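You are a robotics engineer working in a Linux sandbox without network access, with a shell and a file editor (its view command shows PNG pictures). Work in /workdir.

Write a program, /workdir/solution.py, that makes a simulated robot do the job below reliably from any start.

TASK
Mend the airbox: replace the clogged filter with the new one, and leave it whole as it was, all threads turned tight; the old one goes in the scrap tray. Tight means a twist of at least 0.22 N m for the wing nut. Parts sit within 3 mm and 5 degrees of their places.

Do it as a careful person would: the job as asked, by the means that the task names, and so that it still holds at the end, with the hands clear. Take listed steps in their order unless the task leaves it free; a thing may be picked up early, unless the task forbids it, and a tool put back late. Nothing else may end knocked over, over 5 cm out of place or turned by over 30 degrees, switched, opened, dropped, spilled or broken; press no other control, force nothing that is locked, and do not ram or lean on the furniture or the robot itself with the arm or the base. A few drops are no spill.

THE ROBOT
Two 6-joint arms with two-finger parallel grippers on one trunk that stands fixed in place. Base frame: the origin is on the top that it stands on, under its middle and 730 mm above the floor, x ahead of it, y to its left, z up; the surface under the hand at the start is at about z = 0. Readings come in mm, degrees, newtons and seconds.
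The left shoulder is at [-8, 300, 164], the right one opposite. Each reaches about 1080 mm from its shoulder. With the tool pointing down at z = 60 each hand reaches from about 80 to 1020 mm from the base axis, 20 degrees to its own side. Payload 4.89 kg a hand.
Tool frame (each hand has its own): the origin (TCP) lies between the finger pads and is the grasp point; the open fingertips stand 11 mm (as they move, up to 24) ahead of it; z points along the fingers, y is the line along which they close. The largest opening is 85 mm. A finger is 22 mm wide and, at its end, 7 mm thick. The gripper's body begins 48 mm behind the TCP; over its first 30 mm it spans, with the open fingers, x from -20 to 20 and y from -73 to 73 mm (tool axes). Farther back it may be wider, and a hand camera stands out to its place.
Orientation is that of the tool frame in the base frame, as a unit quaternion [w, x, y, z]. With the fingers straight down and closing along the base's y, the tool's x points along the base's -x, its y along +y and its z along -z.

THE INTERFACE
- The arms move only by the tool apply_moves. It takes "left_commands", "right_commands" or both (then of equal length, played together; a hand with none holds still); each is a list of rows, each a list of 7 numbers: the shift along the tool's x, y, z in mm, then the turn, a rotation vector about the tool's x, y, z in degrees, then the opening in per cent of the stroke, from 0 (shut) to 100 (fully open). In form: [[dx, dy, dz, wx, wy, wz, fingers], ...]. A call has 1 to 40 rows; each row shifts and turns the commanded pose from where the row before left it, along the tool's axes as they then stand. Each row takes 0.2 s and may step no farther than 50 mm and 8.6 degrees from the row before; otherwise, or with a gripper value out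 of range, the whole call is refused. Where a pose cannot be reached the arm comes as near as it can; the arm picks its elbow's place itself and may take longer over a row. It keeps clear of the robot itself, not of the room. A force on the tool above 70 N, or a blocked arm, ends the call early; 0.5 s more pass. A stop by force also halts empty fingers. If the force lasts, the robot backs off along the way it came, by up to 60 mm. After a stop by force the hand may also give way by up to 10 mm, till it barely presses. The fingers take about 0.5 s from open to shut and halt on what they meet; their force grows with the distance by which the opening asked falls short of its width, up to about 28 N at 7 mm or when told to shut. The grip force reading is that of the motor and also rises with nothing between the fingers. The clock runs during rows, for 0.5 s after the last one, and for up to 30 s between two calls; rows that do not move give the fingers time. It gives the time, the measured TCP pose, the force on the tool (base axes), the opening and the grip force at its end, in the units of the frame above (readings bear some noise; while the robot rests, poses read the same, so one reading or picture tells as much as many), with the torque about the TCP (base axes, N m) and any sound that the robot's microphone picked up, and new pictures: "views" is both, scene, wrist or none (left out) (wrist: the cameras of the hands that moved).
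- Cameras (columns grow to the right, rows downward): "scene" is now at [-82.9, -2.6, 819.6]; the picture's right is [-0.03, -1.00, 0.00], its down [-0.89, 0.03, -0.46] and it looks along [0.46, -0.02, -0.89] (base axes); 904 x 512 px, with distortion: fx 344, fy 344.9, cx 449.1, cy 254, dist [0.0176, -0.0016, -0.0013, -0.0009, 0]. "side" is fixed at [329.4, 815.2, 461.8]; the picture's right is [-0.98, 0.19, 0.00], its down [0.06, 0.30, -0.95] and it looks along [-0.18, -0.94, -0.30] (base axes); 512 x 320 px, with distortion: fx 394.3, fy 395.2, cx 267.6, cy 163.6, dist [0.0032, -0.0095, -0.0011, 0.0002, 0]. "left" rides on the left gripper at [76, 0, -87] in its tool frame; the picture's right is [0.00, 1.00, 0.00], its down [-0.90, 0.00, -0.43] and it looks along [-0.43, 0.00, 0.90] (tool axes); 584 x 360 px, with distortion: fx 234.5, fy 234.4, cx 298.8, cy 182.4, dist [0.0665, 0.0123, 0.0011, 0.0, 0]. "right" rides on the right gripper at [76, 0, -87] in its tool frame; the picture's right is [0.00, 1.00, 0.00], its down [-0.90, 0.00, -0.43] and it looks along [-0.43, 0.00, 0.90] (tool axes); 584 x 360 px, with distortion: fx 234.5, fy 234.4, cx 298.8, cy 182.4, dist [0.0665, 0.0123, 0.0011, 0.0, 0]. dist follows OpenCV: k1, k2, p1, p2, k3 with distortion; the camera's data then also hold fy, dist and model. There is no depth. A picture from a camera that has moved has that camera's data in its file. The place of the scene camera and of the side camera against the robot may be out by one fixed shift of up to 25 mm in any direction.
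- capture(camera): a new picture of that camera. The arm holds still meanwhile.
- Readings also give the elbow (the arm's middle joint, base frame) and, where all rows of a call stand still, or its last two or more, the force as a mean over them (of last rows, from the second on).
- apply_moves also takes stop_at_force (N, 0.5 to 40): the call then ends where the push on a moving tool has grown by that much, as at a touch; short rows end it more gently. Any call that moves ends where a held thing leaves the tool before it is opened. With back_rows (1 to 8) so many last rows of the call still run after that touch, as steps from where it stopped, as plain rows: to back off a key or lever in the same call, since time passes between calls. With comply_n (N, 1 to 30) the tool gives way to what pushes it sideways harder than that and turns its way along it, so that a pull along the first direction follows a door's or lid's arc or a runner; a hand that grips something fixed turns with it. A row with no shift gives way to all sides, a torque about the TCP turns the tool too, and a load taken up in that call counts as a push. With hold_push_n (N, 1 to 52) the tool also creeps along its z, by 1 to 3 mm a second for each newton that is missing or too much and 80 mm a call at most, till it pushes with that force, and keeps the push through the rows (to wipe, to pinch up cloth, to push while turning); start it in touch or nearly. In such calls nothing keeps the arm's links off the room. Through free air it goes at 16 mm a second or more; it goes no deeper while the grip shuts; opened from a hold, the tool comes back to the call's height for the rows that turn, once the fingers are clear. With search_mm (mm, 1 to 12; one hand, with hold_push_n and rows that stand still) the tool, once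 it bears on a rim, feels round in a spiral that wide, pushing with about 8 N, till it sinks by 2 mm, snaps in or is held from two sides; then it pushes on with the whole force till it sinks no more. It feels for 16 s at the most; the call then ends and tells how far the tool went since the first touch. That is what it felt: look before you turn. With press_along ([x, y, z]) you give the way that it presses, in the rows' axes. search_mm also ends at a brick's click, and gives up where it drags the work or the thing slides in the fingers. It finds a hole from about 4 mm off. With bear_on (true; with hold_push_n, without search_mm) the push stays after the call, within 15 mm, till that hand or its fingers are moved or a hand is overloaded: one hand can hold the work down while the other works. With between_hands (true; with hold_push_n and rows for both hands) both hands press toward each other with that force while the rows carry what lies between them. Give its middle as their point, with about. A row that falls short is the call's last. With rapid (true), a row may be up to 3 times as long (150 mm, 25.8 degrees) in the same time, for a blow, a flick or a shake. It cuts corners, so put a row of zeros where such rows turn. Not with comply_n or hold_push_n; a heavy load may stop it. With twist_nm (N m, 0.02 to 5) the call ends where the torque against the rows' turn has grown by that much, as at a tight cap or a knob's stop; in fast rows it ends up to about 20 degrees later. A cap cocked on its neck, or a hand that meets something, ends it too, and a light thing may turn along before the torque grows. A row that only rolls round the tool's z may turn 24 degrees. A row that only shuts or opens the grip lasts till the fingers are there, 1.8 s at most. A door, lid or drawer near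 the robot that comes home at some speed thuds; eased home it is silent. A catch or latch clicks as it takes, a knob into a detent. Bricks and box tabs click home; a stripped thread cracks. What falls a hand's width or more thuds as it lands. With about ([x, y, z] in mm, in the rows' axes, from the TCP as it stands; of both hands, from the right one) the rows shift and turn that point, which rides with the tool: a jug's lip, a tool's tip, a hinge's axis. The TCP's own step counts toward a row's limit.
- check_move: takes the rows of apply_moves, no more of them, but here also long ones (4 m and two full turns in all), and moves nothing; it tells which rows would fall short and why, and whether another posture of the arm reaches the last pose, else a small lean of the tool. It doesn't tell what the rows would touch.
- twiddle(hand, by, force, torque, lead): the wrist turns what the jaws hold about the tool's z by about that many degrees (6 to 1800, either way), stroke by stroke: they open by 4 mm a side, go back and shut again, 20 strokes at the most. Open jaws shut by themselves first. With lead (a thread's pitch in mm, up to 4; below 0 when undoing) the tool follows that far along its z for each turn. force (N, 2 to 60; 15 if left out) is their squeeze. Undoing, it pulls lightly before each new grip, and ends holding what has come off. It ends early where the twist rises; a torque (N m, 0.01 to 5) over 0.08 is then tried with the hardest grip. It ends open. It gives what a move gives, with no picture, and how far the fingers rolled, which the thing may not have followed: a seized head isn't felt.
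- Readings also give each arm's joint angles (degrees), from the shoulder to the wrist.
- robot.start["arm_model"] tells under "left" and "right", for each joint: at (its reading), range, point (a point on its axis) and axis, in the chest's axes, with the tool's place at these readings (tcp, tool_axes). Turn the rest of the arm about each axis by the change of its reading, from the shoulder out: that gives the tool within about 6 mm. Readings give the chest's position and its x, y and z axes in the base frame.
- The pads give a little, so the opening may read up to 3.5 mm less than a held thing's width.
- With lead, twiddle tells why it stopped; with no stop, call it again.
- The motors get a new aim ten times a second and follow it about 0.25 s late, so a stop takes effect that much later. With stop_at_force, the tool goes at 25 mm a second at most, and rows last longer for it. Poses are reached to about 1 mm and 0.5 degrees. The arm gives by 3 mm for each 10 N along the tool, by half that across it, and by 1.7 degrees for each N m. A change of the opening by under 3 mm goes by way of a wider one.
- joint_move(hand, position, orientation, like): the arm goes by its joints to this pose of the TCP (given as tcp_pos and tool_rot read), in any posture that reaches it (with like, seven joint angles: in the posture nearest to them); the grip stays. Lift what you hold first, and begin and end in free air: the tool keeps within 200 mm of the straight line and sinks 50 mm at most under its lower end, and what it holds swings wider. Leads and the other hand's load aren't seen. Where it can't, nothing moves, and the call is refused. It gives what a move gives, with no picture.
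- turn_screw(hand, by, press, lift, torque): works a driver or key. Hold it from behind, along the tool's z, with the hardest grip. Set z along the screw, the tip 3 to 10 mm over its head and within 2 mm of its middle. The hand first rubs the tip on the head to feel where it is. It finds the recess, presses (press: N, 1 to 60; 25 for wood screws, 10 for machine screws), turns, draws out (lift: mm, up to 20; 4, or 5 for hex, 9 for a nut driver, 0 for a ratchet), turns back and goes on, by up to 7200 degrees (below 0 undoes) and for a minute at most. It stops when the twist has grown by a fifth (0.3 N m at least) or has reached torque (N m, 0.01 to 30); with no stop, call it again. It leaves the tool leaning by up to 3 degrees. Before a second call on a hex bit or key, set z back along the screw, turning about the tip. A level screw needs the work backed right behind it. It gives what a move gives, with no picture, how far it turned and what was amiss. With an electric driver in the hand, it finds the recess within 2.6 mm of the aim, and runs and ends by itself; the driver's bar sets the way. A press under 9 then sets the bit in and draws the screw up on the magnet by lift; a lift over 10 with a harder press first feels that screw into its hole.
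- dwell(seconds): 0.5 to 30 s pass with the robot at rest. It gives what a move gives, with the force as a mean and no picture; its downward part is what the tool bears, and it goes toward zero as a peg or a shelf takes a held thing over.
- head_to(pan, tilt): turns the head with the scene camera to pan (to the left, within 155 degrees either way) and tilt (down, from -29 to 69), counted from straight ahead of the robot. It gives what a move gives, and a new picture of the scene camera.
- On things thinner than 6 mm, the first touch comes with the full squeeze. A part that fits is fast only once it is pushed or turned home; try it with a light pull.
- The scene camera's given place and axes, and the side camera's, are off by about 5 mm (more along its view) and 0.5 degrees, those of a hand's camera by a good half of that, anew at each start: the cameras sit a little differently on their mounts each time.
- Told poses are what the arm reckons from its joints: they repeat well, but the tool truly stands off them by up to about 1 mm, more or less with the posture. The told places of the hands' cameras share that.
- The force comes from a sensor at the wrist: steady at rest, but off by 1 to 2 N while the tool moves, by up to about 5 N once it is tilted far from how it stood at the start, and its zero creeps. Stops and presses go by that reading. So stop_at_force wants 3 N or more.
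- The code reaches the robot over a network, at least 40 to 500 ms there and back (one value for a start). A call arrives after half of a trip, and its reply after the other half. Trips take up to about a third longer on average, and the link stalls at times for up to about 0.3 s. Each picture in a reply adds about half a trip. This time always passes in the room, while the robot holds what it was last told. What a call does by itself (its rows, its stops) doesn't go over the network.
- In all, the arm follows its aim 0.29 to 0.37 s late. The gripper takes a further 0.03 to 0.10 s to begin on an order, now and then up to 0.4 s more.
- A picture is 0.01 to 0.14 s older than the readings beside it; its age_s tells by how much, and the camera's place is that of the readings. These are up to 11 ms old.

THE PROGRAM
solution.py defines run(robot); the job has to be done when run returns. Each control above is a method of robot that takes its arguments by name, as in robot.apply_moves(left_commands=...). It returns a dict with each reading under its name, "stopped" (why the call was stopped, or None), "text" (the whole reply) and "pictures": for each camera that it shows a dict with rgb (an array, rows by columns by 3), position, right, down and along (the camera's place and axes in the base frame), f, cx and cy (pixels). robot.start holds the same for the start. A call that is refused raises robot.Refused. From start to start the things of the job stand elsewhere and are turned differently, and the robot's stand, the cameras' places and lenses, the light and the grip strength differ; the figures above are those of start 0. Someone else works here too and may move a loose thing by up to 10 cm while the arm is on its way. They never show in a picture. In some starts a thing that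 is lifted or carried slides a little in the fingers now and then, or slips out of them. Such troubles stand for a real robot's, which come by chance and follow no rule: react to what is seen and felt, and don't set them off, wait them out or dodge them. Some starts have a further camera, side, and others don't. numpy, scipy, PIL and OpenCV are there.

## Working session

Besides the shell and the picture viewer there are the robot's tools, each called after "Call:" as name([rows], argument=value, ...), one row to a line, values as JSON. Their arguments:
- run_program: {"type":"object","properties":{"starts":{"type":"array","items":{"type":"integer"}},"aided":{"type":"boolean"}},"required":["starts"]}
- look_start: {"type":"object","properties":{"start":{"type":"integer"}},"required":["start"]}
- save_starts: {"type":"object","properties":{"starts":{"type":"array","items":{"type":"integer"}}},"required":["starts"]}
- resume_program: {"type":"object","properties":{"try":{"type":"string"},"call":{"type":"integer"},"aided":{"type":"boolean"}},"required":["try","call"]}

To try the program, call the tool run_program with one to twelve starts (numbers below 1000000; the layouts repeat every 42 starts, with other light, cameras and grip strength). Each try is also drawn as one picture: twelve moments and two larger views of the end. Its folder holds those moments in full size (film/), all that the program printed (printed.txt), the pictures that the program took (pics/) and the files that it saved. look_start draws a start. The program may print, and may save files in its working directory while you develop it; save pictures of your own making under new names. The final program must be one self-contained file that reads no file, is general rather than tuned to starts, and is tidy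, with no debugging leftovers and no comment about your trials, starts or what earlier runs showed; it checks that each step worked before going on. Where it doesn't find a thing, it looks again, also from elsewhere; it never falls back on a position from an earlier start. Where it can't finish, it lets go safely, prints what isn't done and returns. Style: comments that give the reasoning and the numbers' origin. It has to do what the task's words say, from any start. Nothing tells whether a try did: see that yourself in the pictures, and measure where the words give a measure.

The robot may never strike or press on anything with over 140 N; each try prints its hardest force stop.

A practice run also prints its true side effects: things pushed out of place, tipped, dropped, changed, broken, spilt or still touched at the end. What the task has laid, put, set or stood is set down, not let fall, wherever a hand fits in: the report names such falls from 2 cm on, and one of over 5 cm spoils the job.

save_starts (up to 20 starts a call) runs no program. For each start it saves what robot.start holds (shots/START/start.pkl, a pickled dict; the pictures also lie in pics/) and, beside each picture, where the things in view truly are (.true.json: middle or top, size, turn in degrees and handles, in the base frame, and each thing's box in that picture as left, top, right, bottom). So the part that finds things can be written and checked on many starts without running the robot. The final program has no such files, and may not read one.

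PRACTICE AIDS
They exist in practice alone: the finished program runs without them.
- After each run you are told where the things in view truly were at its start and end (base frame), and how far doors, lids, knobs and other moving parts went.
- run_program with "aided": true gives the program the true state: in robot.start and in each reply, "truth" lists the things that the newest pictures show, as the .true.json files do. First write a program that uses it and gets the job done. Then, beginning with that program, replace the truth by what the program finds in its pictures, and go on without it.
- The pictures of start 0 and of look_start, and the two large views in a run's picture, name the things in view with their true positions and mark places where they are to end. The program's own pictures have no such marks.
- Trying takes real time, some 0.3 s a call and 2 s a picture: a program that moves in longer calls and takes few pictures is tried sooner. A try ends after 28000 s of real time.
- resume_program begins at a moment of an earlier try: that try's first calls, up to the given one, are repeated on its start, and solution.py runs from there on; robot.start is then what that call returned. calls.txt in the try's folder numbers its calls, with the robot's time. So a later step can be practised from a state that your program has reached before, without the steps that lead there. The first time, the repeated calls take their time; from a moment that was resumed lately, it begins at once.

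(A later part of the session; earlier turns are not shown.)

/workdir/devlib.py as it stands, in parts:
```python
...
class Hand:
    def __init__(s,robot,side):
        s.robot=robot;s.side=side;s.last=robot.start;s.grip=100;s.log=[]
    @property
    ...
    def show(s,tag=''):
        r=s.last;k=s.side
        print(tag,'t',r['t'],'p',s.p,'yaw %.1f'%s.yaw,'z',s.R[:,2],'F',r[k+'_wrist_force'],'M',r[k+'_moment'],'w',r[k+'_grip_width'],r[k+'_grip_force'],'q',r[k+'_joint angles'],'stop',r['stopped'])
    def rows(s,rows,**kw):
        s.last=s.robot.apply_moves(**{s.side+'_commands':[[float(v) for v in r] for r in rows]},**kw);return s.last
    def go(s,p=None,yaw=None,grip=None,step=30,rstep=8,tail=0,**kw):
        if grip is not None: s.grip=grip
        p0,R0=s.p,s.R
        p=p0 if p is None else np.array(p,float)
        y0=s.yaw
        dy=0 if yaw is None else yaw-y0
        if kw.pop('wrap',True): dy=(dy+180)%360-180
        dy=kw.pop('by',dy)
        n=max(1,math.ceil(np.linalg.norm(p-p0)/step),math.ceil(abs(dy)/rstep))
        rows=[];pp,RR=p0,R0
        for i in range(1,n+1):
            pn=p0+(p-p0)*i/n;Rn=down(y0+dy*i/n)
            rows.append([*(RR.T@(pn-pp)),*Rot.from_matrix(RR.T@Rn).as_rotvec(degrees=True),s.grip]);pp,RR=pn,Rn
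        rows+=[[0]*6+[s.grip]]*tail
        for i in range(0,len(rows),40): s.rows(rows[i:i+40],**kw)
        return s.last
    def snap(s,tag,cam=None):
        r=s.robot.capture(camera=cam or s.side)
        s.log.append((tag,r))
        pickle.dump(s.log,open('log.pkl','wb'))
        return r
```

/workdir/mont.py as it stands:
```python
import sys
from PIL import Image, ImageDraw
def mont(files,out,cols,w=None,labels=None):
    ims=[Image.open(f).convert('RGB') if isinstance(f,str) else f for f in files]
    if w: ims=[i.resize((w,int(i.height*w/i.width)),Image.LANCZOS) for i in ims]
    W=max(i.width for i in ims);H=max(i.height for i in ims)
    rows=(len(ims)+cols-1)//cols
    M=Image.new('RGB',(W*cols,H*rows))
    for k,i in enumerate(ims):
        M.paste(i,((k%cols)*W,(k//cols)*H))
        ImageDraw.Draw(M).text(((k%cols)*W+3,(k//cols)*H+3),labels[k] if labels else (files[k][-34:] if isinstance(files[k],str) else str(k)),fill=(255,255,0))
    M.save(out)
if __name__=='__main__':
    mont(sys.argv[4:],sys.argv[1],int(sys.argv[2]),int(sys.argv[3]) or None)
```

Call:
run_program(starts=[2], aided=true)

```text
start 2: the program ran to its end; ended at 48 s after 11 calls; force stops 0; side effects: none; picture: runs/005_start2/film.png
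truly, at the start (base frame, mm): new filter middle [277.0, -133.0, 33.0], turned 151.0 degrees; airbox cover middle [130.0, -100.0, 121.0], turned -90.0 degrees; wing nut middle [130.0, -100.0, 174.0], turned -90.0 degrees; scrap tray top [140.0, 230.0, 4.0], turned -90.0 degrees; leaflet middle [468.0, -135.0, 133.0], turned -84.0 degrees
truly, at the end (base frame, mm): new filter middle [277.0, -133.0, 33.0], turned 151.0 degrees; airbox cover middle [130.0, -100.0, 121.0], turned -90.0 degrees; wing nut middle [130.0, -100.0, 174.0], turned -69.0 degrees; scrap tray top [140.0, 230.0, 4.0], turned -90.0 degrees; leaflet middle [468.0, -135.0, 133.0], turned -84.0 degrees; scrap tray middle [140.0, 230.0, 15.0], turned -90.0 degrees
 374.9, 586.8]
right_tcp_pos: [423.0, -368.6, 453.3]
right_tool_rot: [0.001, -0.001, 1.0, 0.0]
right_wrist_force: [0.1, 0.1, 0.1]
right_mean force: [0.15, 0.02, 0.04]
right_moment: [-0.02, 0.01, -0.03]
right_grip_width: 85.3
right_grip_force: 0.0
right_joint angles: [-13.4, -17.8, 0.0, 89.0, 71.2, 90.0, -13.5]
right_elbow: [-65.0, -382.9, 569.0]
chest position: [-0.0, 0.2, 164.1]
chest axes: [[1.0, 0.0, 0.0], [0.0, 1.0, 0.0], [0.0, 0.0, 1.0]]
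fingers rolled: -360.0
strokes: 4
dict_keys(['stopped', 'text', 't', 'left_tcp_pos', 'left_tool_rot', 'left_wrist_force', 'left_mean force', 'left_moment', 'left_grip_width', 'left_grip_force', 'left_joint angles', 'left_elbow', 'right_tcp_pos', 'right_tool_rot', 'right_wrist_force', 'right_mean force', 'right_moment', 'right_grip_width', 'right_grip_force', 'right_joint angles', 'right_elbow', 'chest position', 'chest axes', 'fingers rolled', 'strokes', 'truth', 'pictures'])
[{'name': 'new filter', 'centre': [277.0, -133.0, 33.0], 'size': [53.0, 56.0, 66.0], 'yaw': 151.0, 'tilt': 0, 'foot_top_z': [0.0, 66.0]}, {'name': 'airbox cover', 'centre': [130.0, -100.0, 121.0], 'size': [86.0, 86.0, 86.0], 'yaw': -90.0, 'tilt': 0, 'foot_top_z': [78.0, 164.0]}, {'name': 'wing nut', 'centre': [130.0, -100.0, 174.0], 'size': [38.0, 14.0, 19.0], 'yaw': -69.0, 'tilt': 0, 'foot_top_z': [164.0, 183.0]}, {'name': 'scrap tray', 'top': [140.0, 230.0, 4.0], 'size': [150.0, 120.0], 'yaw': -90.0}, {'name': 'leaflet', 'centre': [468.0, -135.0, 133.0], 'size': [420.0, 193.0, 265.0], 'yaw': -84.0, 'tilt': 0, 'foot_top_z': [0.0, 265.0]}, {'name': 'scrap tray', 'centre': [140.0, 230.0, 15.0], 'size': [160.0, 130.0, 30.0], 'yaw': -90.0, 'tilt': 0, 'foot_top_z': [0.0, 30.0]}]
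[{'name': 'new filter', 'centre': [277.0, -133.0, 33.0], 'size': [53.0, 56.0, 66.0], 'yaw': 151.0, 'tilt': 0, 'foot_top_z': [0.0, 66.0]}, {'name': 'airbox cover', 'centre': [130.0, -100.0, 121.0], 'size': [86.0, 86.0, 86.0], 'yaw': -90.0, 'tilt': 0, 'foot_top_z': [78.0, 164.0]}, {'name': 'wing nut', 'centre': [130.0, -100.0, 174.0], 'size': [38.0, 14.0, 19.0], 'yaw': -69.0, 'tilt': 0, 'foot_top_z': [164.0, 183.0]}, {'name': 'scrap tray', 'top': [140.0, 230.0, 4.0], 'size': [150.0, 120.0], 'yaw': -90.0}, {'name': 'leaflet', 'centre': [468.0, -135.0, 133.0], 'size': [420.0, 193.0, 265.0], 'yaw': -84.0, 'tilt': 0, 'foot_top_z': [0.0, 265.0]}, {'name': 'scrap tray', 'centre': [140.0, 230.0, 15.0], 'size': [160.0, 130.0, 30.0], 'yaw': -90.0, 'tilt': 0, 'foot_top_z': [0.0, 30.0]}]
```

```bash
cd /workdir; R=runs/005_start2; cut -c1-260 $R/printed.txt | head -8; ls $R/pics; python3 - <<'E'
from PIL import Image
from mont import mont
import glob
R='runs/005_start2/pics/'
f=sorted(glob.glob(R+'0*_left.png'))[1:]
ims=[Image.open(x).crop((200,150,400,350)).resize((500,500),Image.BICUBIC) for x in f]
ims+=[Image.open(sorted(glob.glob(R+'0*_side.png'))[-1]).crop((220,110,330,220)).resize((500,500),Image.BICUBIC)]
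R='runs/004_start2/pics/'
ims+=[Image.open(R+x+'_left.png').crop((250,150,350,250)).resize((500,500),Image.BICUBIC) for x in ['006','008','011','013']]
mont(ims,'v/a.png',4)
E
```

```text
c t 6.9 p [ 130.1 -100.2  219.7] yaw 90.2 z [-0. -0. -1.] F [0.2, -0.3, 0.1] M [0.04, 0.04, 0.01] w 42.5 0.0 q [67.4, 4.9, 0.0, 103.9, 108.7, 89.8, -22.3] stop None
d t 8.3 p [ 130.2 -100.5  191.8] yaw 90.2 z [-0. -0. -1.] F [0.0, -0.1, 0.2] M [0.01, 0.0, 0.02] w 42.5 0.1 q [67.5, 6.3, 0.0, 106.7, 113.0, 89.8, -22.3] stop None
d t 9.6 p [130.  -99.1 190.9] yaw 90.2 z [ 0.01 -0.   -1.  ] F [0.0, -0.1, 0.2] M [0.01, 0.01, 0.02] w 42.5 0.0 q [67.6, 6.2, 0.0, 107.0, 113.4, 90.3, -22.1] stop None
shut t 11.2 p [130.1 -99.2 191.2] yaw 90.2 z [-0. -0. -1.] F [1.2, -0.1, 0.8] M [0.0, 0.02, 0.03] w 11.9 43.7 q [67.4, 6.1, 0.0, 106.9, 113.1, 89.8, -22.4] stop None
tw t 48.1 p [130.1 -99.7 191.6] yaw 90.0 z [-0.  0. -1.] F [0.2, -0.4, -0.6] M [0.04, 0.04, 0.01] w 18.7 0.1 q [67.4, 6.3, 0.0, 106.7, 112.8, 89.8, -22.6] stop None
_grip_width: 18.7
left_grip_force: 0.1
left_joint angles: [67.4, 6.3, 0.0, 106.7, 112.8, 89.8, -22.6]
000_left.json
000_left.png
000_right.json
000_right.png
000_scene.json
000_scene.png
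000_side.json
000_side.png
006_left.json
006_left.png
010_left.json
010_left.png
011_side.json
011_side.png
014_left.json
014_left.png
```

View /workdir/v/a.png

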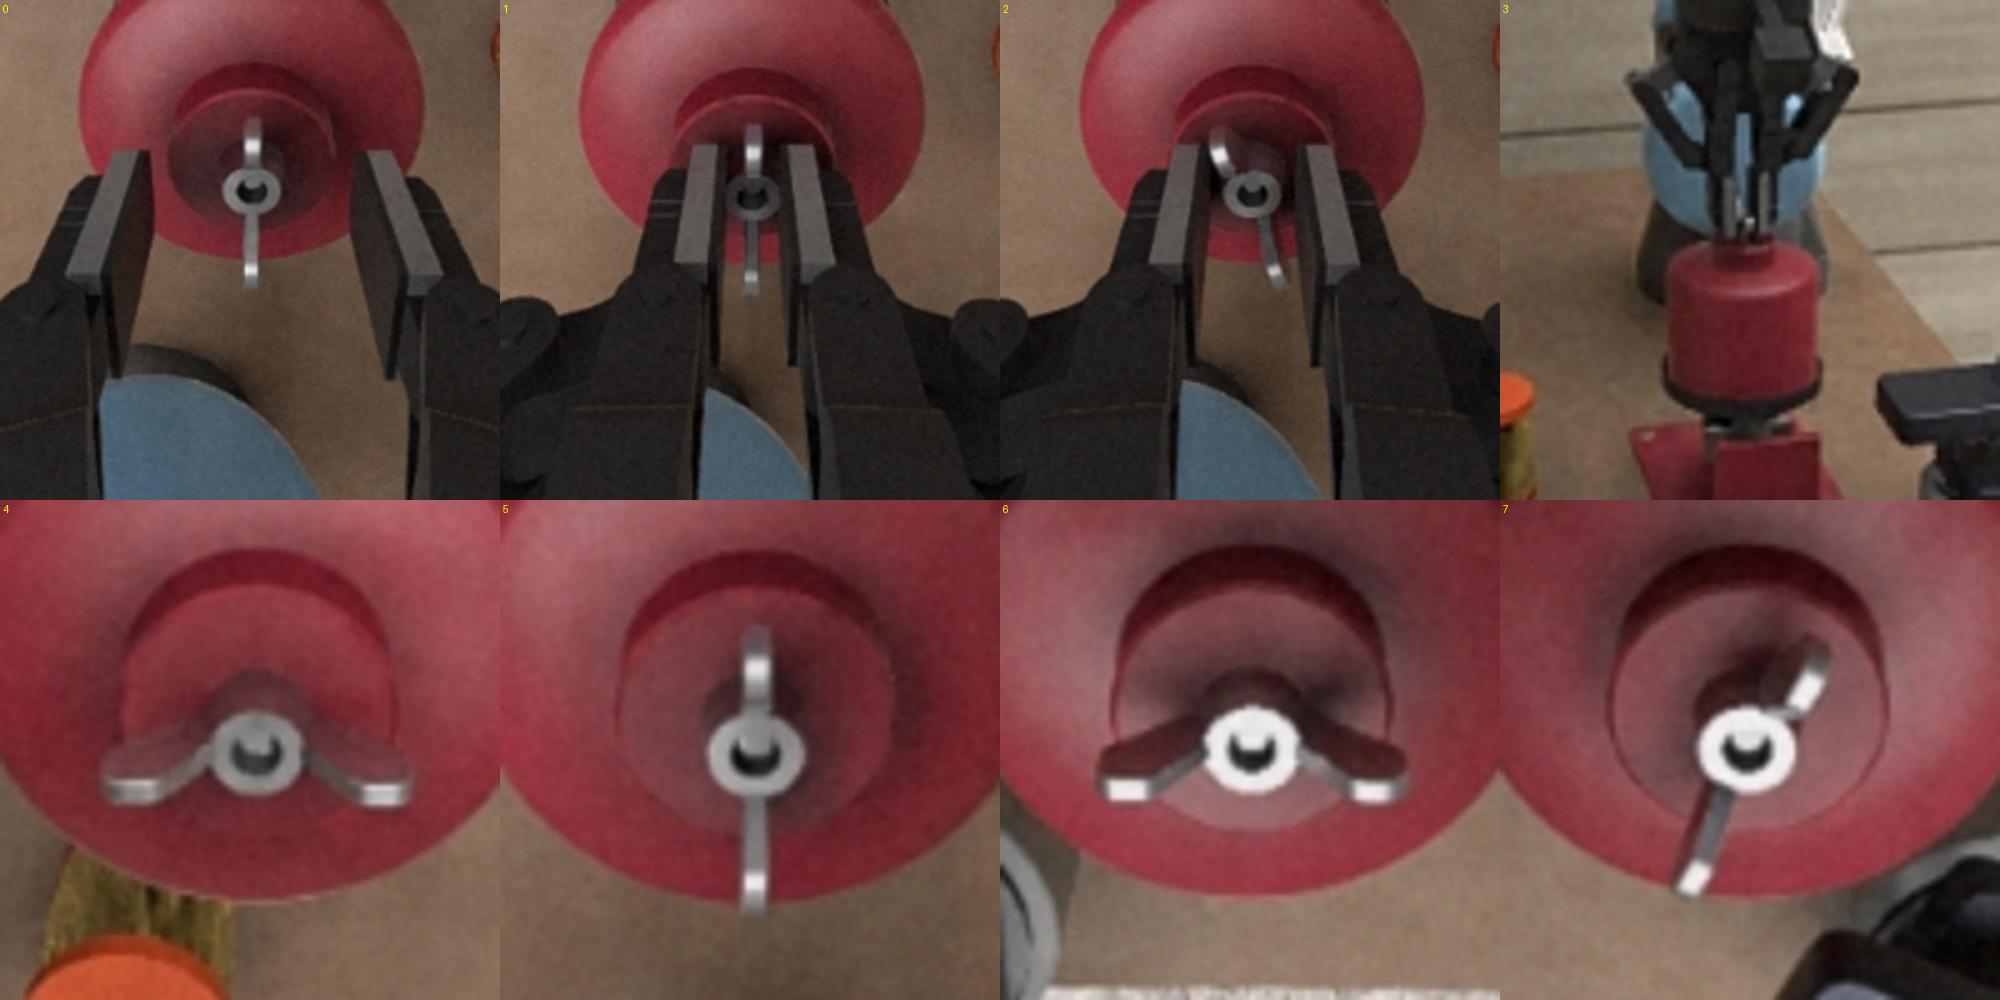

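```bash
cd /workdir; cat >> devlib.py <<'E'
def tr(r,name):
    for t in r.get('truth') or []:
        if t['name']==name: return t.get('centre'),t['yaw'],t.get('tilt'),t.get('foot_top_z')
def brief(h,tag=''):
    r=h.last;k=h.side
    print(tag,'t',r['t'],h.p,'y%.1f'%h.yaw,'tilt',np.round(np.degrees(h.R[:2,2]),1),'F',r.get(k+'_mean force',r[k+'_wrist_force']),'Mz',r[k+'_moment'][2],'w',r[k+'_grip_width'],r['stopped'] or '',r.get('sound',''))
E
cat > e3.py <<'E'
def run(robot):
    h=Hand(robot,'left')
    h.go([300,0,400])
    h.go([130,-100,330],yaw=90)
    h.go([130,-100,220],grip=55);brief(h,'c')
    for i in range(3): h.rows([[0]*6+[55]]);brief(h,'zero')
    for i in range(4): h.rows([[0.3]+[0]*5+[55]]);brief(h,'+x(y) .3')
    for i in range(4): h.rows([[-0.3]+[0]*5+[55]]);brief(h,'-x(y) .3')
    for i in range(3): h.rows([[0,.3]+[0]*4+[55]]);brief(h,'+y(x) .3')
    for i in range(3): h.rows([[0,-.3]+[0]*4+[55]]);brief(h,'-y(x) .3')
    h.go([130,-100,191],step=10);brief(h,'d')
    for k in range(8):
        h.rows([[0]*6+[0]]*3)
        h.rows([[0,0,0,0,0,-22.5,0]]*8+[[0]*6+[0]]*3);brief(h,'turned')
        h.rows([[0,0,-2,0,0,0,0]]+[[0]*6+[0]]*3);brief(h,'  pull')
        if h.last['left_mean force'][2]>-2: break
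        h.rows([[0,0,1.5,0,0,0,0]]+[[0]*6+[55]]*2+[[0,0,0,0,0,22.5,55]]*8)
        if k%2: print(tr(h.snap('s'),'wing nut'))
E
cat devlib.py e3.py > solution.py
```

```text
(no output)
```

Call:
run_program(starts=[2], aided=true)

```text
start 2: the program ran to its end; ended at 32 s after 24 calls; force stops 0; side effects: cleaner nut is still touched; picture: runs/006_start2/film.png
truly, at the start (base frame, mm): new filter middle [277.0, -133.0, 33.0], turned 151.0 degrees; airbox cover middle [130.0, -100.0, 121.0], turned -90.0 degrees; wing nut middle [130.0, -100.0, 174.0], turned -90.0 degrees; scrap tray top [140.0, 230.0, 4.0], turned -90.0 degrees; leaflet middle [468.0, -135.0, 133.0], turned -84.0 degrees
truly, at the end (base frame, mm): new filter middle [277.0, -133.0, 33.0], turned 151.0 degrees; airbox cover middle [130.0, -100.0, 121.0], turned -90.0 degrees; wing nut middle [130.0, -100.0, 174.0], turned 90.0 degrees; scrap tray top [140.0, 230.0, 4.0], turned -90.0 degrees; leaflet middle [468.0, -135.0, 133.0], turned -84.0 degrees; scrap tray middle [140.0, 230.0, 15.0], turned -90.0 degrees
c t 6.9 [129.8 -99.7 220.1] y89.8 tilt [-0.2  0. ] F [0.1, -0.2, 0.3] Mz 0.01 w 47.2  
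zero t 7.9 [129.8 -99.7 220.4] y89.8 tilt [-0.1  0.1] F [0.25, -0.15, 0.11] Mz 0.0 w 47.2  
zero t 8.9 [129.9 -99.7 220.4] y89.8 tilt [-0.1  0.1] F [0.23, -0.16, 0.13] Mz 0.0 w 47.2  
zero t 9.9 [129.8 -99.7 220.4] y89.8 tilt [-0.1  0.1] F [0.12, -0.17, 0.12] Mz 0.0 w 47.2  
+x(y) .3 t 10.9 [129.8 -99.7 220.4] y89.8 tilt [-0.1  0.1] F [0.1, 0.1, 0.1] Mz 0.01 w 47.2  
+x(y) .3 t 11.9 [129.8 -99.7 220.4] y89.8 tilt [-0.1  0.1] F [0.0, -0.2, -0.2] Mz 0.01 w 47.2  
+x(y) .3 t 12.8 [129.8 -99.7 220.4] y89.8 tilt [-0.1  0.1] F [0.1, -0.2, -0.1] Mz 0.01 w 47.2  
+x(y) .3 t 13.8 [129.7 -98.6 220.4] y89.8 tilt [-0.1  0.1] F [-0.1, -0.3, -0.3] Mz 0.01 w 47.2  
-x(y) .3 t 14.8 [129.7 -98.6 220.4] y89.8 tilt [-0.1  0.1] F [0.1, -0.3, -0.2] Mz 0.01 w 47.2  
-x(y) .3 t 15.8 [129.8 -99.6 220.4] y89.8 tilt [-0.1  0.1] F [-0.1, -0.2, -0.4] Mz 0.01 w 47.2  
-x(y) .3 t 16.8 [129.8 -99.6 220.5] y89.8 tilt [-0.1  0.1] F [0.0, -0.2, -0.5] Mz 0.01 w 47.2  
-x(y) .3 t 17.8 [129.8 -99.6 220.5] y89.8 tilt [-0.1  0.1] F [-0.1, -0.4, -0.4] Mz 0.01 w 47.2  
+y(x) .3 t 18.8 [129.8 -99.6 220.4] y89.8 tilt [-0.1  0.1] F [-0.1, -0.3, -0.4] Mz 0.01 w 47.2  
+y(x) .3 t 19.8 [130.8 -99.5 220.3] y89.8 tilt [-0.2  0. ] F [-0.2, 0.0, -0.3] Mz 0.02 w 47.2  
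+y(x) .3 t 20.8 [130.8 -99.5 220.3] y89.8 tilt [-0.1  0.1] F [-0.1, 0.0, 0.1] Mz 0.01 w 47.2  
-y(x) .3 t 21.8 [130.8 -99.5 220.3] y89.8 tilt [-0.1  0.1] F [0.0, -0.2, -0.2] Mz 0.02 w 47.2  
-y(x) .3 t 22.8 [130.8 -99.5 220.3] y89.8 tilt [-0.1  0.1] F [0.0, -0.1, 0.0] Mz 0.0 w 47.2  
-y(x) .3 t 23.8 [129.8 -99.4 220.4] y89.8 tilt [-0.1  0.1] F [0.1, -0.3, -0.2] Mz 0.02 w 47.2  
d t 25.1 [ 130.1 -100.8  191.3] y89.8 tilt [-0.1  0.1] F [0.0, 0.1, 0.1] Mz 0.02 w 47.2  
turned t 29.9 [130.1 -98.7 192.1] y-90.2 tilt [0.1 0.2] F [-1.5, 7.7, 4.47] Mz -0.02 w 11.9  
  pull t 31.5 [130.1 -98.7 192.1] y-90.2 tilt [0.1 0.2] F [-0.25, 6.24, -0.31] Mz -0.02 w 11.9
```

```bash
cd /workdir; python3 - <<'E'
s=open('devlib.py').read()
s=s.replace("s.grip=100;s.log=[]","s.grip=100;s.log=[];s.sync()\n    def sync(s): s.ap,s.aR=s.p,s.R")
s=s.replace("""    def rows(s,rows,**kw):
        s.last=s.robot.apply_moves(**{s.side+'_commands':[[float(v) for v in r] for r in rows]},**kw);return s.last""",
"""    def rows(s,rows,**kw):
        s.last=s.robot.apply_moves(**{s.side+'_commands':[[float(v) for v in r] for r in rows]},**kw)
        for r in rows:
            s.ap=s.ap+s.aR@np.array(r[:3],float);s.aR=s.aR@Rot.from_rotvec(r[3:6],degrees=True).as_matrix()
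        s.grip=rows[-1][6]
        if s.last['stopped'] or 'hold_push_n' in kw or 'comply_n' in kw: s.sync()
        return s.last""")
s=s.replace("p0,R0=s.p,s.R","p0,R0=s.ap,s.aR").replace("y0=s.yaw","y0=math.degrees(math.atan2(R0[1,0],R0[0,0]))")
open('devlib.py','w').write(s)
E
cat > e3.py <<'E'
def run(robot):
    h=Hand(robot,'left')
    h.go([300,0,400])
    h.go([130,-100,330],yaw=90)
    h.go([130,-100,220],grip=55);brief(h,'c')
    h.go([130,-100,191],step=10);brief(h,'d')
    for k in range(16):
        h.rows([[0]*6+[0]]*4);brief(h,'shut')
        h.rows([[0,0,0,0,0,-22.5,0]]*8+[[0]*6+[0]]*3);brief(h,'  turned')
        f0=h.last['left_mean force'][2]
        h.rows([[0,0,-3,0,0,0,0]]+[[0]*6+[0]]*3);brief(h,'  pull');print('    ',tr(h.snap('s'),'wing nut'))
        if h.last['left_mean force'][2]>max(-2,f0-3): break
        h.rows([[0,0,2.5,0,0,0,0]]+[[0]*6+[55]]*2+[[0,0,0,0,0,22.5,55]]*8)
    h.go(h.ap+[0,0,25]);brief(h,'up');print('    ',tr(h.snap('s'),'wing nut'))
E
cat devlib.py e3.py > solution.py
```

```text
(no output)
```

Call:
run_program(starts=[2], aided=true)

```text
start 2: the program ran to its end; ended at 107 s after 55 calls; force stops 0; side effects: cleaner nut is still touched; picture: runs/007_start2/film.png
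truly, at the start (base frame, mm): new filter middle [277.0, -133.0, 33.0], turned 151.0 degrees; airbox cover middle [130.0, -100.0, 121.0], turned -90.0 degrees; wing nut middle [130.0, -100.0, 174.0], turned -90.0 degrees; scrap tray top [140.0, 230.0, 4.0], turned -90.0 degrees; leaflet middle [468.0, -135.0, 133.0], turned -84.0 degrees
truly, at the end (base frame, mm): new filter middle [277.0, -133.0, 33.0], turned 151.0 degrees; airbox cover middle [130.0, -100.0, 121.0], turned -90.0 degrees; wing nut middle [130.0, -100.0, 206.0], turned -90.0 degrees; scrap tray top [140.0, 230.0, 4.0], turned -90.0 degrees; leaflet middle [468.0, -135.0, 133.0], turned -84.0 degrees; scrap tray middle [140.0, 230.0, 15.0], turned -90.0 degrees
 0.27] Mz 0.01 w 11.9  
  turned t 43.3 [129.9 -99.1 193.7] y-89.7 tilt [-0.1 -0.1] F [-0.01, 1.06, 2.97] Mz -0.03 w 11.9  
  pull t 44.9 [129.9 -99.1 193.8] y-89.9 tilt [ 0.  -0.2] F [0.41, -0.65, -5.73] Mz 0.03 w 11.9  
     ([130.0, -100.0, 176.0], -90.0, 0, [166.0, 185.0])
shut t 50.5 [130.1 -99.6 193.9] y89.9 tilt [-0.2  0.1] F [-0.12, -0.18, 0.67] Mz 0.0 w 11.9  
  turned t 53.5 [ 130.  -100.   194.4] y-90.0 tilt [0.1 0.1] F [-0.36, 0.44, 2.53] Mz -0.03 w 11.9  
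  pull t 55.1 [129.9 -99.9 194.7] y-90.0 tilt [0.1 0.1] F [0.13, -0.88, -5.65] Mz -0.01 w 11.9  
     ([130.0, -100.0, 176.0], 90.0, 0, [167.0, 186.0])
shut t 60.4 [130.  -99.9 194. ] y90.0 tilt [ 0.  -0.2] F [0.74, -0.09, 0.44] Mz 0.0 w 11.9  
  turned t 63.4 [130.  -99.3 194.5] y-89.8 tilt [-0.2  0.1] F [-0.56, 0.55, 2.05] Mz -0.03 w 11.9  
  pull t 65.0 [130.  -99.3 194.5] y-89.8 tilt [-0.2  0.1] F [0.16, -1.08, -5.71] Mz 0.04 w 11.9  
     ([130.0, -100.0, 177.0], -90.0, 0, [167.0, 186.0])
shut t 70.5 [130.  -99.5 194.9] y89.8 tilt [-0.1 -0.1] F [-0.12, -0.3, 0.2] Mz 0.01 w 11.9  
  turned t 73.5 [129.9 -99.8 195.4] y-89.7 tilt [0.1 0.1] F [-0.4, -0.14, 2.34] Mz -0.03 w 11.9  
  pull t 75.0 [129.9 -99.8 195.5] y-89.9 tilt [0.1 0.1] F [0.17, -1.12, -5.47] Mz 0.04 w 11.9  
     ([130.0, -100.0, 177.0], 90.0, 0, [168.0, 187.0])
shut t 80.5 [129.8 -99.5 195.2] y90.0 tilt [ 0.2 -0.1] F [0.46, -0.15, 0.25] Mz 0.02 w 11.9  
  turned t 83.5 [129.9 -99.7 195.8] y-89.7 tilt [-0.1  0.1] F [0.44, -0.09, 2.2] Mz -0.04 w 11.9  
  pull t 85.1 [129.9 -99.7 195.8] y-89.8 tilt [-0.1  0.1] F [0.6, -1.24, -5.9] Mz 0.05 w 11.9  
     ([130.0, -100.0, 178.0], -90.0, 0, [168.0, 187.0])
shut t 90.6 [ 130.  -100.   195.6] y90.1 tilt [-0.2 -0.1] F [0.71, -0.22, 0.45] Mz 0.01 w 11.9  
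  turned t 93.5 [129.9 -99.5 196. ] y-89.8 tilt [-0.1  0.2] F [0.12, 0.2, 2.5] Mz -0.03 w 11.9  
  pull t 95.1 [129.9 -99.5 196.1] y-90.2 tilt [-0.1  0.2] F [0.64, -1.23, -5.83] Mz 0.03 w 11.9  
     ([130.0, -100.0, 178.0], 90.0, 0, [169.0, 188.0])
shut t 100.8 [130.  -99.9 195.7] y90.2 tilt [-0.2 -0.2] F [-0.4, -0.07, 0.55] Mz 0.0 w 11.9  
  turned t 103.8 [130.1 -99.7 196. ] y-90.0 tilt [-0.2  0.1] F [0.05, -0.03, 0.0] Mz 0.0 w 11.9  
  pull t 105.4 [130.1 -99.9 199. ] y-90.0 tilt [-0.2  0.1] F [0.15, -0.15, -0.48] Mz 0.0 w 11.9  
     ([130.0, -100.0, 181.0], -90.0, 0, [172.0, 191.0])
up t 106.7 [130.1 -99.7 224.1] y-90.0 tilt [-0.2  0.1] F [-0.1, -0.7, -0.8] Mz 0.0 w 11.9  
     ([130.0, -100.0, 206.0], -90.0, 0, [196.0, 215.0])
```

```bash
cd /workdir
cat > e4.py <<'E'
def run(robot):
    h=Hand(robot,'left') if 'left_tcp_pos' in robot.start else None
    if h is None:
        robot.start=robot.dwell(seconds=.5);h=Hand(robot,'left')
    h.grip=0
    h.go([130,-100,260],yaw=180);h.snap('nuthold')
    h.go([220,20,260]);h.go([220,20,40]);h.snap('nutlow');brief(h,'low')
    h.go([220,20,20],step=2,stop_at_force=3);brief(h,'touch')
    h.go(grip=30,tail=2);h.go([220,20,80]);print(tr(h.snap('nutdown'),'wing nut'))
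    h.go([220,20,260],grip=75);h.go([130,-100,260]);h.go([130,-100,200]);h.snap('boss')
    h.go([130,-100,174.5],step=10);brief(h,'boss');h.go(grip=0,tail=4);brief(h,'shut');h.snap('bosshold')
    h.go([130,-100,200],step=5,tail=3);brief(h,'lift')
    h.go([130,-100,290],step=15,tail=3);brief(h,'lift');print(tr(h.snap('coverup'),'airbox cover'));h.snap('s','side')
    h.go([150,90,290]);h.go([150,90,110]);h.go([150,90,90],step=2,stop_at_force=3);brief(h,'touch')
    h.go(grip=75,tail=2);h.go([150,90,150]);print(tr(h.snap('coverdown'),'airbox cover'))
    h.go([150,90,260],grip=100);h.go([130,-100,260]);h.go([130,-100,200]);r=h.snap('old');print(r['truth']);h.snap('s','side')
E
cat devlib.py e4.py > solution.py
```

```text
(no output)
```

Call:
resume_program(try="007_start2", call=54, aided=true)

```text
start 2: the program ran to its end; ended at 150 s after 31 calls; force stops 0; side effects: none; picture: runs/008_start2/film.png
truly, at the start (base frame, mm): new filter middle [277.0, -133.0, 33.0], turned 151.0 degrees; airbox cover middle [130.0, -100.0, 121.0], turned -90.0 degrees; wing nut middle [130.0, -100.0, 174.0], turned -90.0 degrees; scrap tray top [140.0, 230.0, 4.0], turned -90.0 degrees; leaflet middle [468.0, -135.0, 133.0], turned -84.0 degrees
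truly, at the end (base frame, mm): new filter middle [277.0, -133.0, 33.0], turned 151.0 degrees; airbox cover middle [150.0, 89.0, 43.0], turned -90.0 degrees; wing nut middle [221.0, 20.0, 10.0], turned 180.0 degrees; clogged filter middle [130.0, -100.0, 111.0], turned -90.0 degrees; scrap tray top [140.0, 230.0, 4.0], turned -90.0 degrees; leaflet middle [468.0, -135.0, 133.0], turned -84.0 degrees; scrap tray middle [140.0, 230.0, 15.0], turned -90.0 degrees
low t 114.4 [220.8  19.9  40.2] y-179.9 tilt [ 0.3 -0.1] F [-0.2, -0.1, -0.1] Mz 0.01 w 11.9  
touch t 117.3 [220.9  19.8  27.7] y-179.9 tilt [ 0.3 -0.1] F [0.1, -0.3, -0.4] Mz 0.02 w 11.9 stopped in row 10 (left hand): the force on the tool changed by as much as was asked; the commanded pose now lies on the row's line, as far along as the tool got 
([221.0, 20.0, 10.0], 180.0, 0, [0.0, 19.0])
boss t 126.8 [ 130.4 -100.2  174.3] y-179.9 tilt [-0.2 -0. ] F [0.4, -0.1, -0.1] Mz 0.02 w 64.1  
shut t 129.0 [ 130.3 -100.2  174.6] y-179.9 tilt [-0.2 -0.1] F [0.22, -0.34, 0.22] Mz 0.02 w 37.1  
lift t 131.9 [ 130.2 -100.   199.7] y-179.9 tilt [-0.2 -0.1] F [0.19, -0.17, -1.26] Mz 0.0 w 37.1  
lift t 134.5 [ 130.2 -100.   290.5] y-179.9 tilt [-0.2 -0.1] F [0.02, -0.05, -1.28] Mz 0.01 w 37.1  
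([130.0, -100.0, 237.0], -90.0, 0, [194.0, 280.0])
touch t 141.8 [150.5  89.5  96.6] y-179.9 tilt [-0.1 -0.1] F [0.1, -0.3, 0.3] Mz 0.01 w 37.1 stopped in row 9 (left hand): the force on the tool changed by as much as was asked; the commanded pose now lies on the row's line, as far along as the tool got 
([150.0, 89.0, 43.0], -90.0, 0, [0.0, 86.0])
[{'name': 'new filter', 'centre': [277.0, -133.0, 33.0], 'size': [53.0, 56.0, 66.0], 'yaw': 151.0, 'tilt': 0, 'foot_top_z': [0.0, 66.0]}, {'name': 'airbox cover', 'centre': [150.0, 89.0, 43.0], 'size': [86.0, 86.0, 86.0], 'yaw': -90.0, 'tilt': 0, 'foot_top_z': [0.0, 86.0]}, {'name': 'wing nut', 'centre': [221.0, 20.0, 10.0], 'size': [38.0, 14.0, 19.0], 'yaw': 180.0, 'tilt': 0, 'foot_top_z': [0.0, 19.0]}, {'name': 'clogged filter', 'centre': [130.0, -100.0, 111.0], 'size': [53.0, 56.0, 66.0], 'yaw': -90.0, 'tilt': 0, 'foot_top_z': [78.0, 144.0]}, {'name': 'scrap tray', 'top': [140.0, 230.0, 4.0], 'size': [150.0, 120.0], 'yaw': -90.0}, {'name': 'leaflet', 'centre': [468.0, -135.0, 133.0], 'size': [420.0, 193.0, 265.0], 'yaw': -84.0, 'tilt': 0, 'foot_top_z': [0.0, 265.0]}, {'name': 'scrap tray', 'centre': [140.0, 230.0, 15.0], 'size': [160.0, 130.0, 30.0], 'yaw': -90.0, 'tilt': 0, 'foot_top_z': [0.0, 30.0]}]
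```

```bash
cd /workdir; cat > sh.py <<'E'
import pickle,sys
from PIL import Image
from mont import mont
L=pickle.load(open(sys.argv[1]+'/log.pkl','rb'))
ims=[];lab=[]
for i,(t,r) in enumerate(L):
    for c,p in r['pictures'].items():
        im=Image.fromarray(p['rgb'])
        if c in('left','right'): im=im.crop((150,50,450,350))
        elif c=='side': im=im.crop((190,60,390,260))
        ims.append(im.resize((400,400),Image.BICUBIC));lab.append(f'{i} {t}')
mont(ims,'v/a.png',5,None,lab)
E
python3 sh.py runs/008_start2
```

```text
(no output)
```

View /workdir/v/a.png

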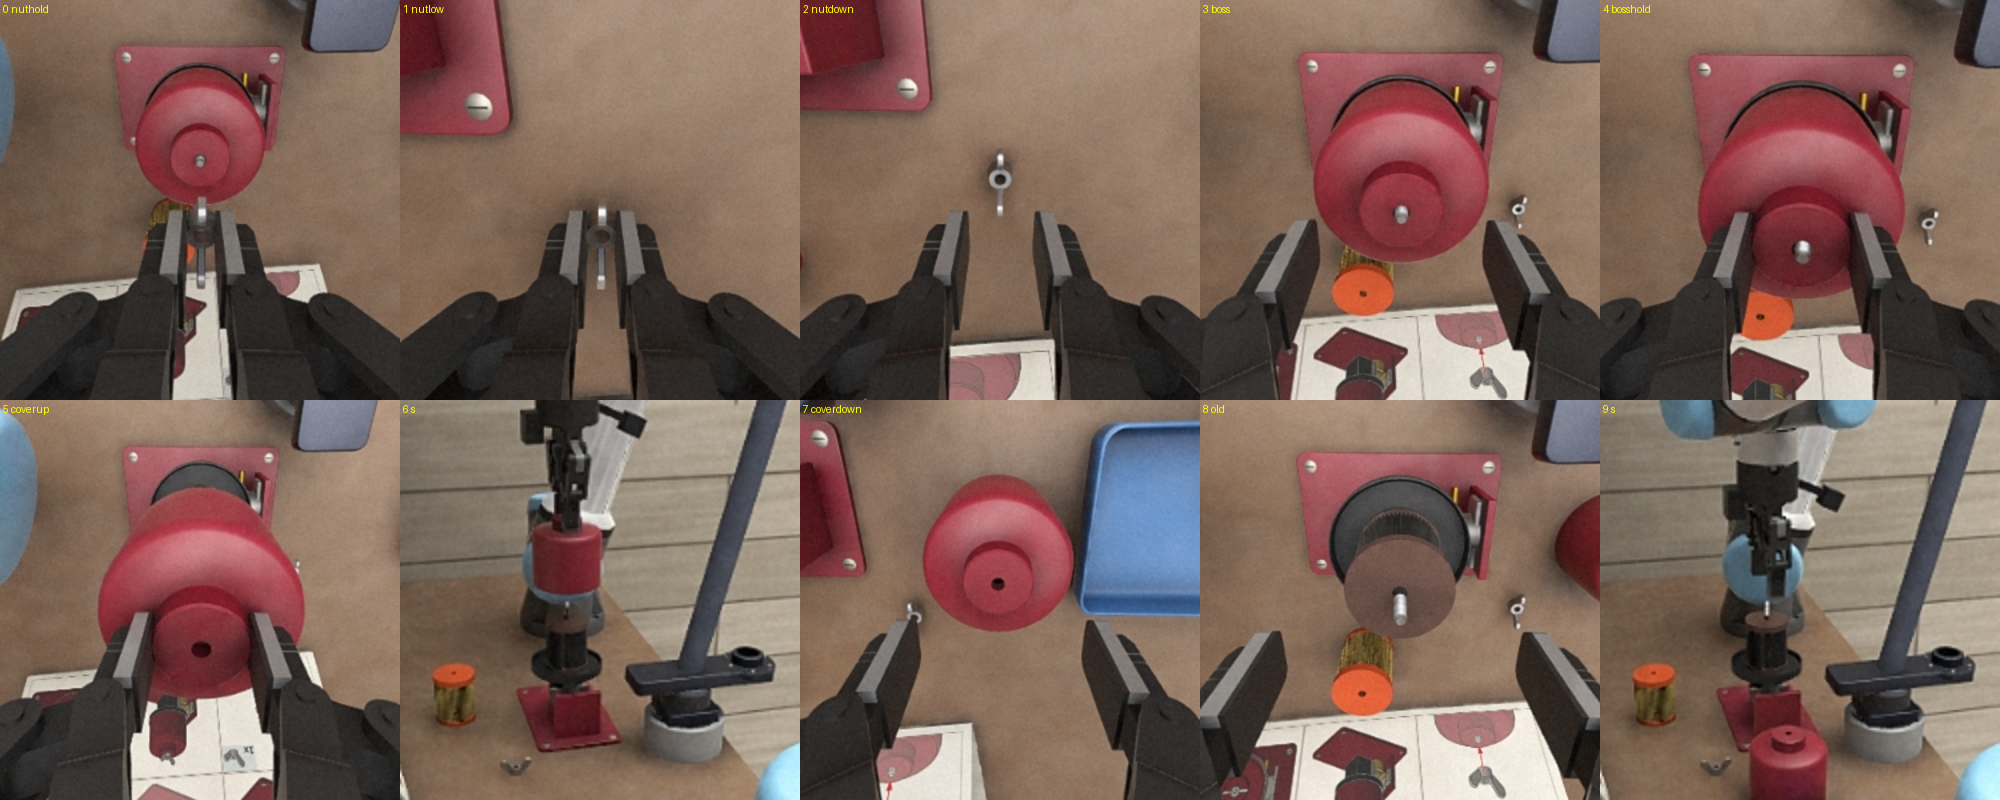

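```bash
cd /workdir; tail -3 runs/008_start2/calls.txt; cat > e5.py <<'E'
def run(robot):
    robot.start=robot.dwell(seconds=.5);h=Hand(robot,'left')
    h.go([130,-100,144],step=15);brief(h,'old');h.go(grip=0,tail=4);brief(h,'shut');h.snap('oldhold')
    h.go([130,-100,170],step=5,tail=3);brief(h,'lift')
    h.go([130,-100,270],step=15,tail=3);brief(h,'lift');print(tr(h.snap('oldup'),'clogged filter'))
    h.go([150,210,270]);h.show('overtray');h.snap('overtray');h.go([150,210,90]);h.show('tray');h.go([150,210,60],step=2,stop_at_force=3);brief(h,'touch')
    h.go(grip=90,tail=2);h.go([150,210,150]);print(tr(h.snap('olddown'),'clogged filter'));h.snap('s','scene')
    h.go([150,210,260],grip=100);h.go([130,-100,260]);h.go([130,-100,200]);r=h.snap('bare');h.snap('s','side')
    h.go([130,-100,300]);h.go([277,-133,300],yaw=180);h.go([277,-133,120]);h.snap('new');h.show('new')
    h.go([277,-133,66],step=15);h.go(grip=0,tail=4);brief(h,'shut');h.snap('newhold')
    h.go([277,-133,270]);h.go([130,-100,270]);h.go([130,-100,245],step=10,tail=3);brief(h,'over');print(tr(h.snap('newover'),'new filter'))
E
cat devlib.py e5.py > solution.py
```

```text
83 149.7 s apply_moves
84 149.9 s capture
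85 150.2 s capture
```

Call:
resume_program(try="008_start2", call=83, aided=true)

```text
start 2: the program ran to its end; ended at 195 s after 31 calls; force stops 0; side effects: filter new is still touched; picture: runs/009_start2/film.png
truly, at the start (base frame, mm): new filter middle [277.0, -133.0, 33.0], turned 151.0 degrees; airbox cover middle [130.0, -100.0, 121.0], turned -90.0 degrees; wing nut middle [130.0, -100.0, 174.0], turned -90.0 degrees; scrap tray top [140.0, 230.0, 4.0], turned -90.0 degrees; leaflet middle [468.0, -135.0, 133.0], turned -84.0 degrees
truly, at the end (base frame, mm): new filter middle [130.0, -101.0, 212.0], turned 151.0 degrees; airbox cover middle [150.0, 89.0, 43.0], turned -90.0 degrees; wing nut middle [221.0, 20.0, 10.0], turned 180.0 degrees; clogged filter middle [151.0, 210.0, 37.0], turned -90.0 degrees; scrap tray top [140.0, 230.0, 4.0], turned -90.0 degrees; leaflet middle [468.0, -135.0, 133.0], turned -84.0 degrees; scrap tray middle [140.0, 230.0, 15.0], turned -90.0 degrees
old t 152.4 [130.  -99.8 144.1] y-179.9 tilt [-0.1 -0.2] F [0.0, -0.3, -0.1] Mz 0.01 w 85.3  
shut t 154.6 [129.9 -99.8 144.5] y-179.9 tilt [ 0.  -0.2] F [0.19, -0.39, 0.23] Mz 0.01 w 52.9  
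lift t 157.5 [130.6 -99.6 169. ] y-179.9 tilt [ 0.  -0.2] F [0.16, -0.26, -1.15] Mz 0.0 w 52.9  
lift t 160.3 [130.5 -99.9 269.2] y-179.9 tilt [ 0.  -0.2] F [-0.03, -0.22, -0.96] Mz 0.0 w 52.9  
([131.0, -100.0, 236.0], -90.0, 0, [203.0, 269.0])
overtray t 163.6 p [150.3 209.9 268.9] yaw -179.9 z [-0. -0. -1.] F [0.0, -0.4, -0.8] M [0.04, -0.02, 0.02] w 52.9 43.6 q [30.5, -45.8, 0.0, 128.4, 82.7, 89.8, 30.6] stop None
tray t 165.9 p [150.7 210.3  89.2] yaw -179.9 z [ 0. -0. -1.] F [0.2, -0.2, -0.4] M [0.02, 0.02, 0.02] w 52.9 43.4 q [30.4, -40.3, 0.0, 153.9, 113.7, 89.8, 30.5] stop None
touch t 168.9 [150.7 210.3  70.3] y-179.9 tilt [ 0.  -0.2] F [0.0, -0.4, -0.2] Mz 0.01 w 52.9 stopped in row 11 (left hand): the force on the tool changed by as much as was asked; the commanded pose now lies on the row's line, as far along as the tool got 
([151.0, 210.0, 37.0], -90.0, 0, [4.0, 70.0])
new t 184.2 p [ 277.  -133.6  118.7] yaw -179.9 z [-0.  0. -1.] F [0.2, -0.4, -0.3] M [0.04, 0.03, 0.01] w 85.3 0.1 q [55.6, 19.9, 0.0, 101.2, 121.0, 90.1, 55.7] stop None
shut t 188.1 [ 277.  -133.9   65.6] y-179.9 tilt [-0.   0.1] F [-0.23, -0.44, 0.34] Mz 0.01 w 55.1  
over t 194.5 [ 129.4 -101.1  244.5] y-179.9 tilt [-0.   0.1] F [0.33, -0.52, -0.62] Mz 0.02 w 55.1  
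([130.0, -101.0, 212.0], 151.0, 0, [179.0, 245.0])
```

```bash
cd /workdir; python3 sh.py runs/009_start2;  tail -2 runs/009_start2/calls.txt
```

```text
113 194.5 s apply_moves
114 194.7 s capture
```

View /workdir/v/a.png

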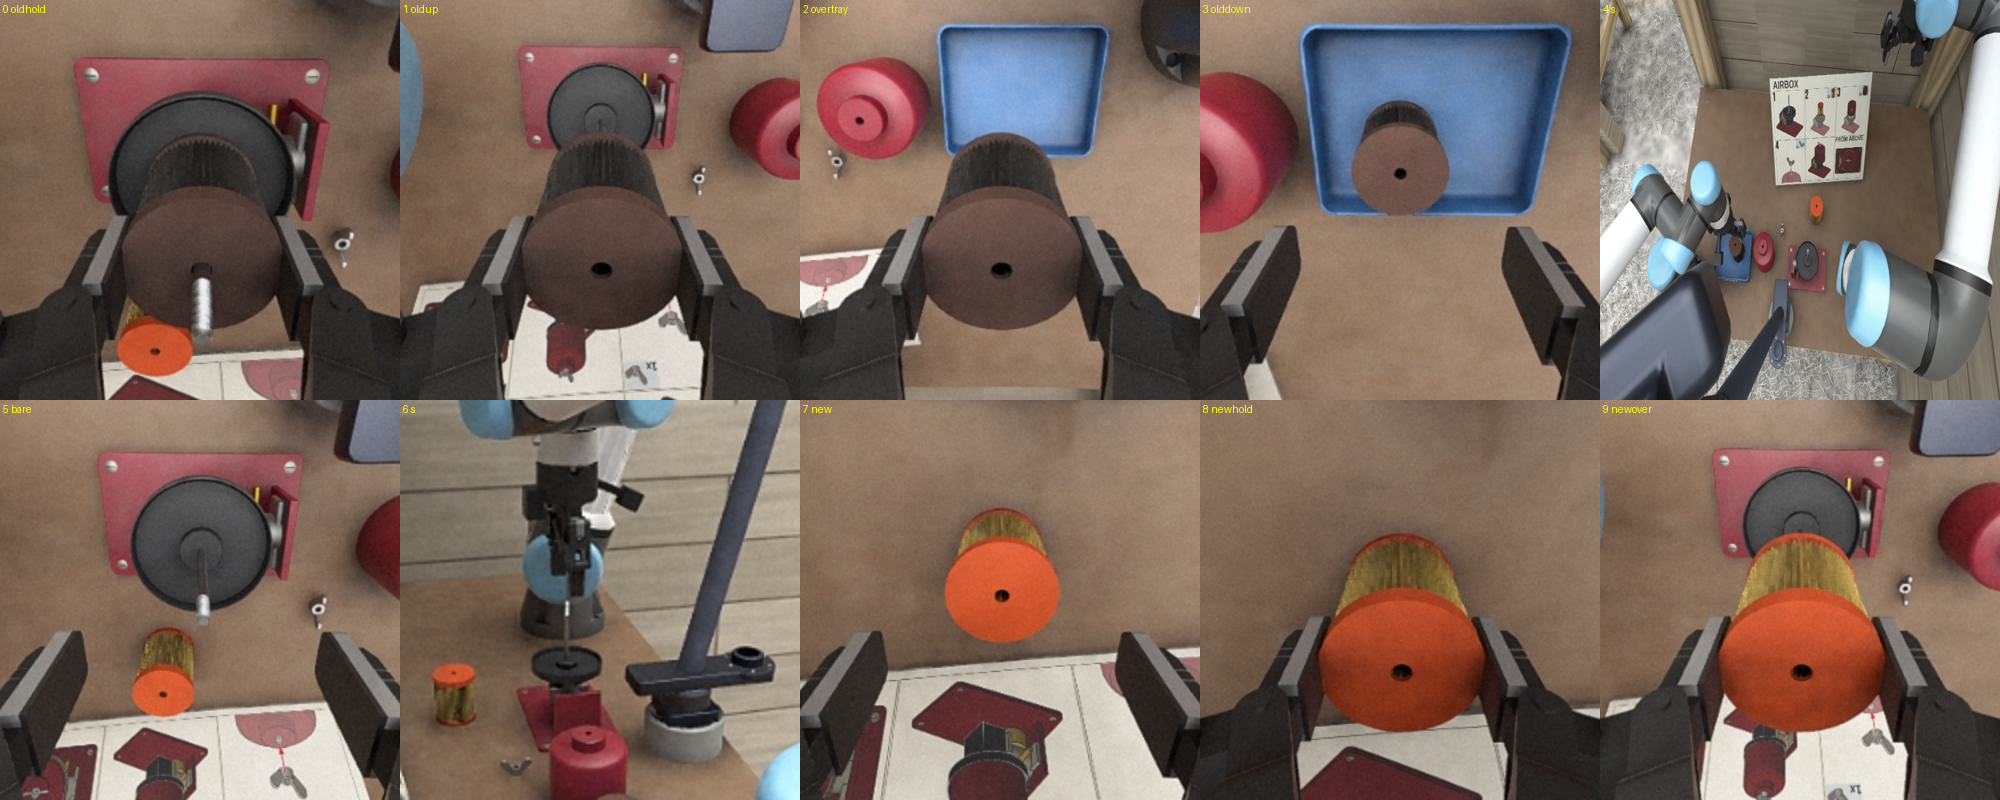

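```bash
cd /workdir; sed -i "s/r\['stopped'\] or '',r.get/(r['stopped'] or '')[:70],r.get/" devlib.py; cat > e6.py <<'E'
def run(robot):
    robot.start=robot.dwell(seconds=.5);h=Hand(robot,'left');h.grip=0
    for dx,dy in [(0,0),(1,0),(2,0),(3.5,0),(0,2),(0,-3.5)]:
        h.go([130+dx,-100+dy,245],step=20);brief(h,f'--{dx} {dy}')
        h.go([130+dx,-100+dy,135],step=5,stop_at_force=4);brief(h,'  touch');print('  ',tr(h.snap('t'),'new filter'))
        h.go([130+dx,-100+dy,245],step=20)
    h.go([130,-100,245],step=20)
    h.go([130,-100,135],step=5,stop_at_force=4);brief(h,'  touch')
E
cat devlib.py e6.py > solution.py
```

```text
(no output)
```

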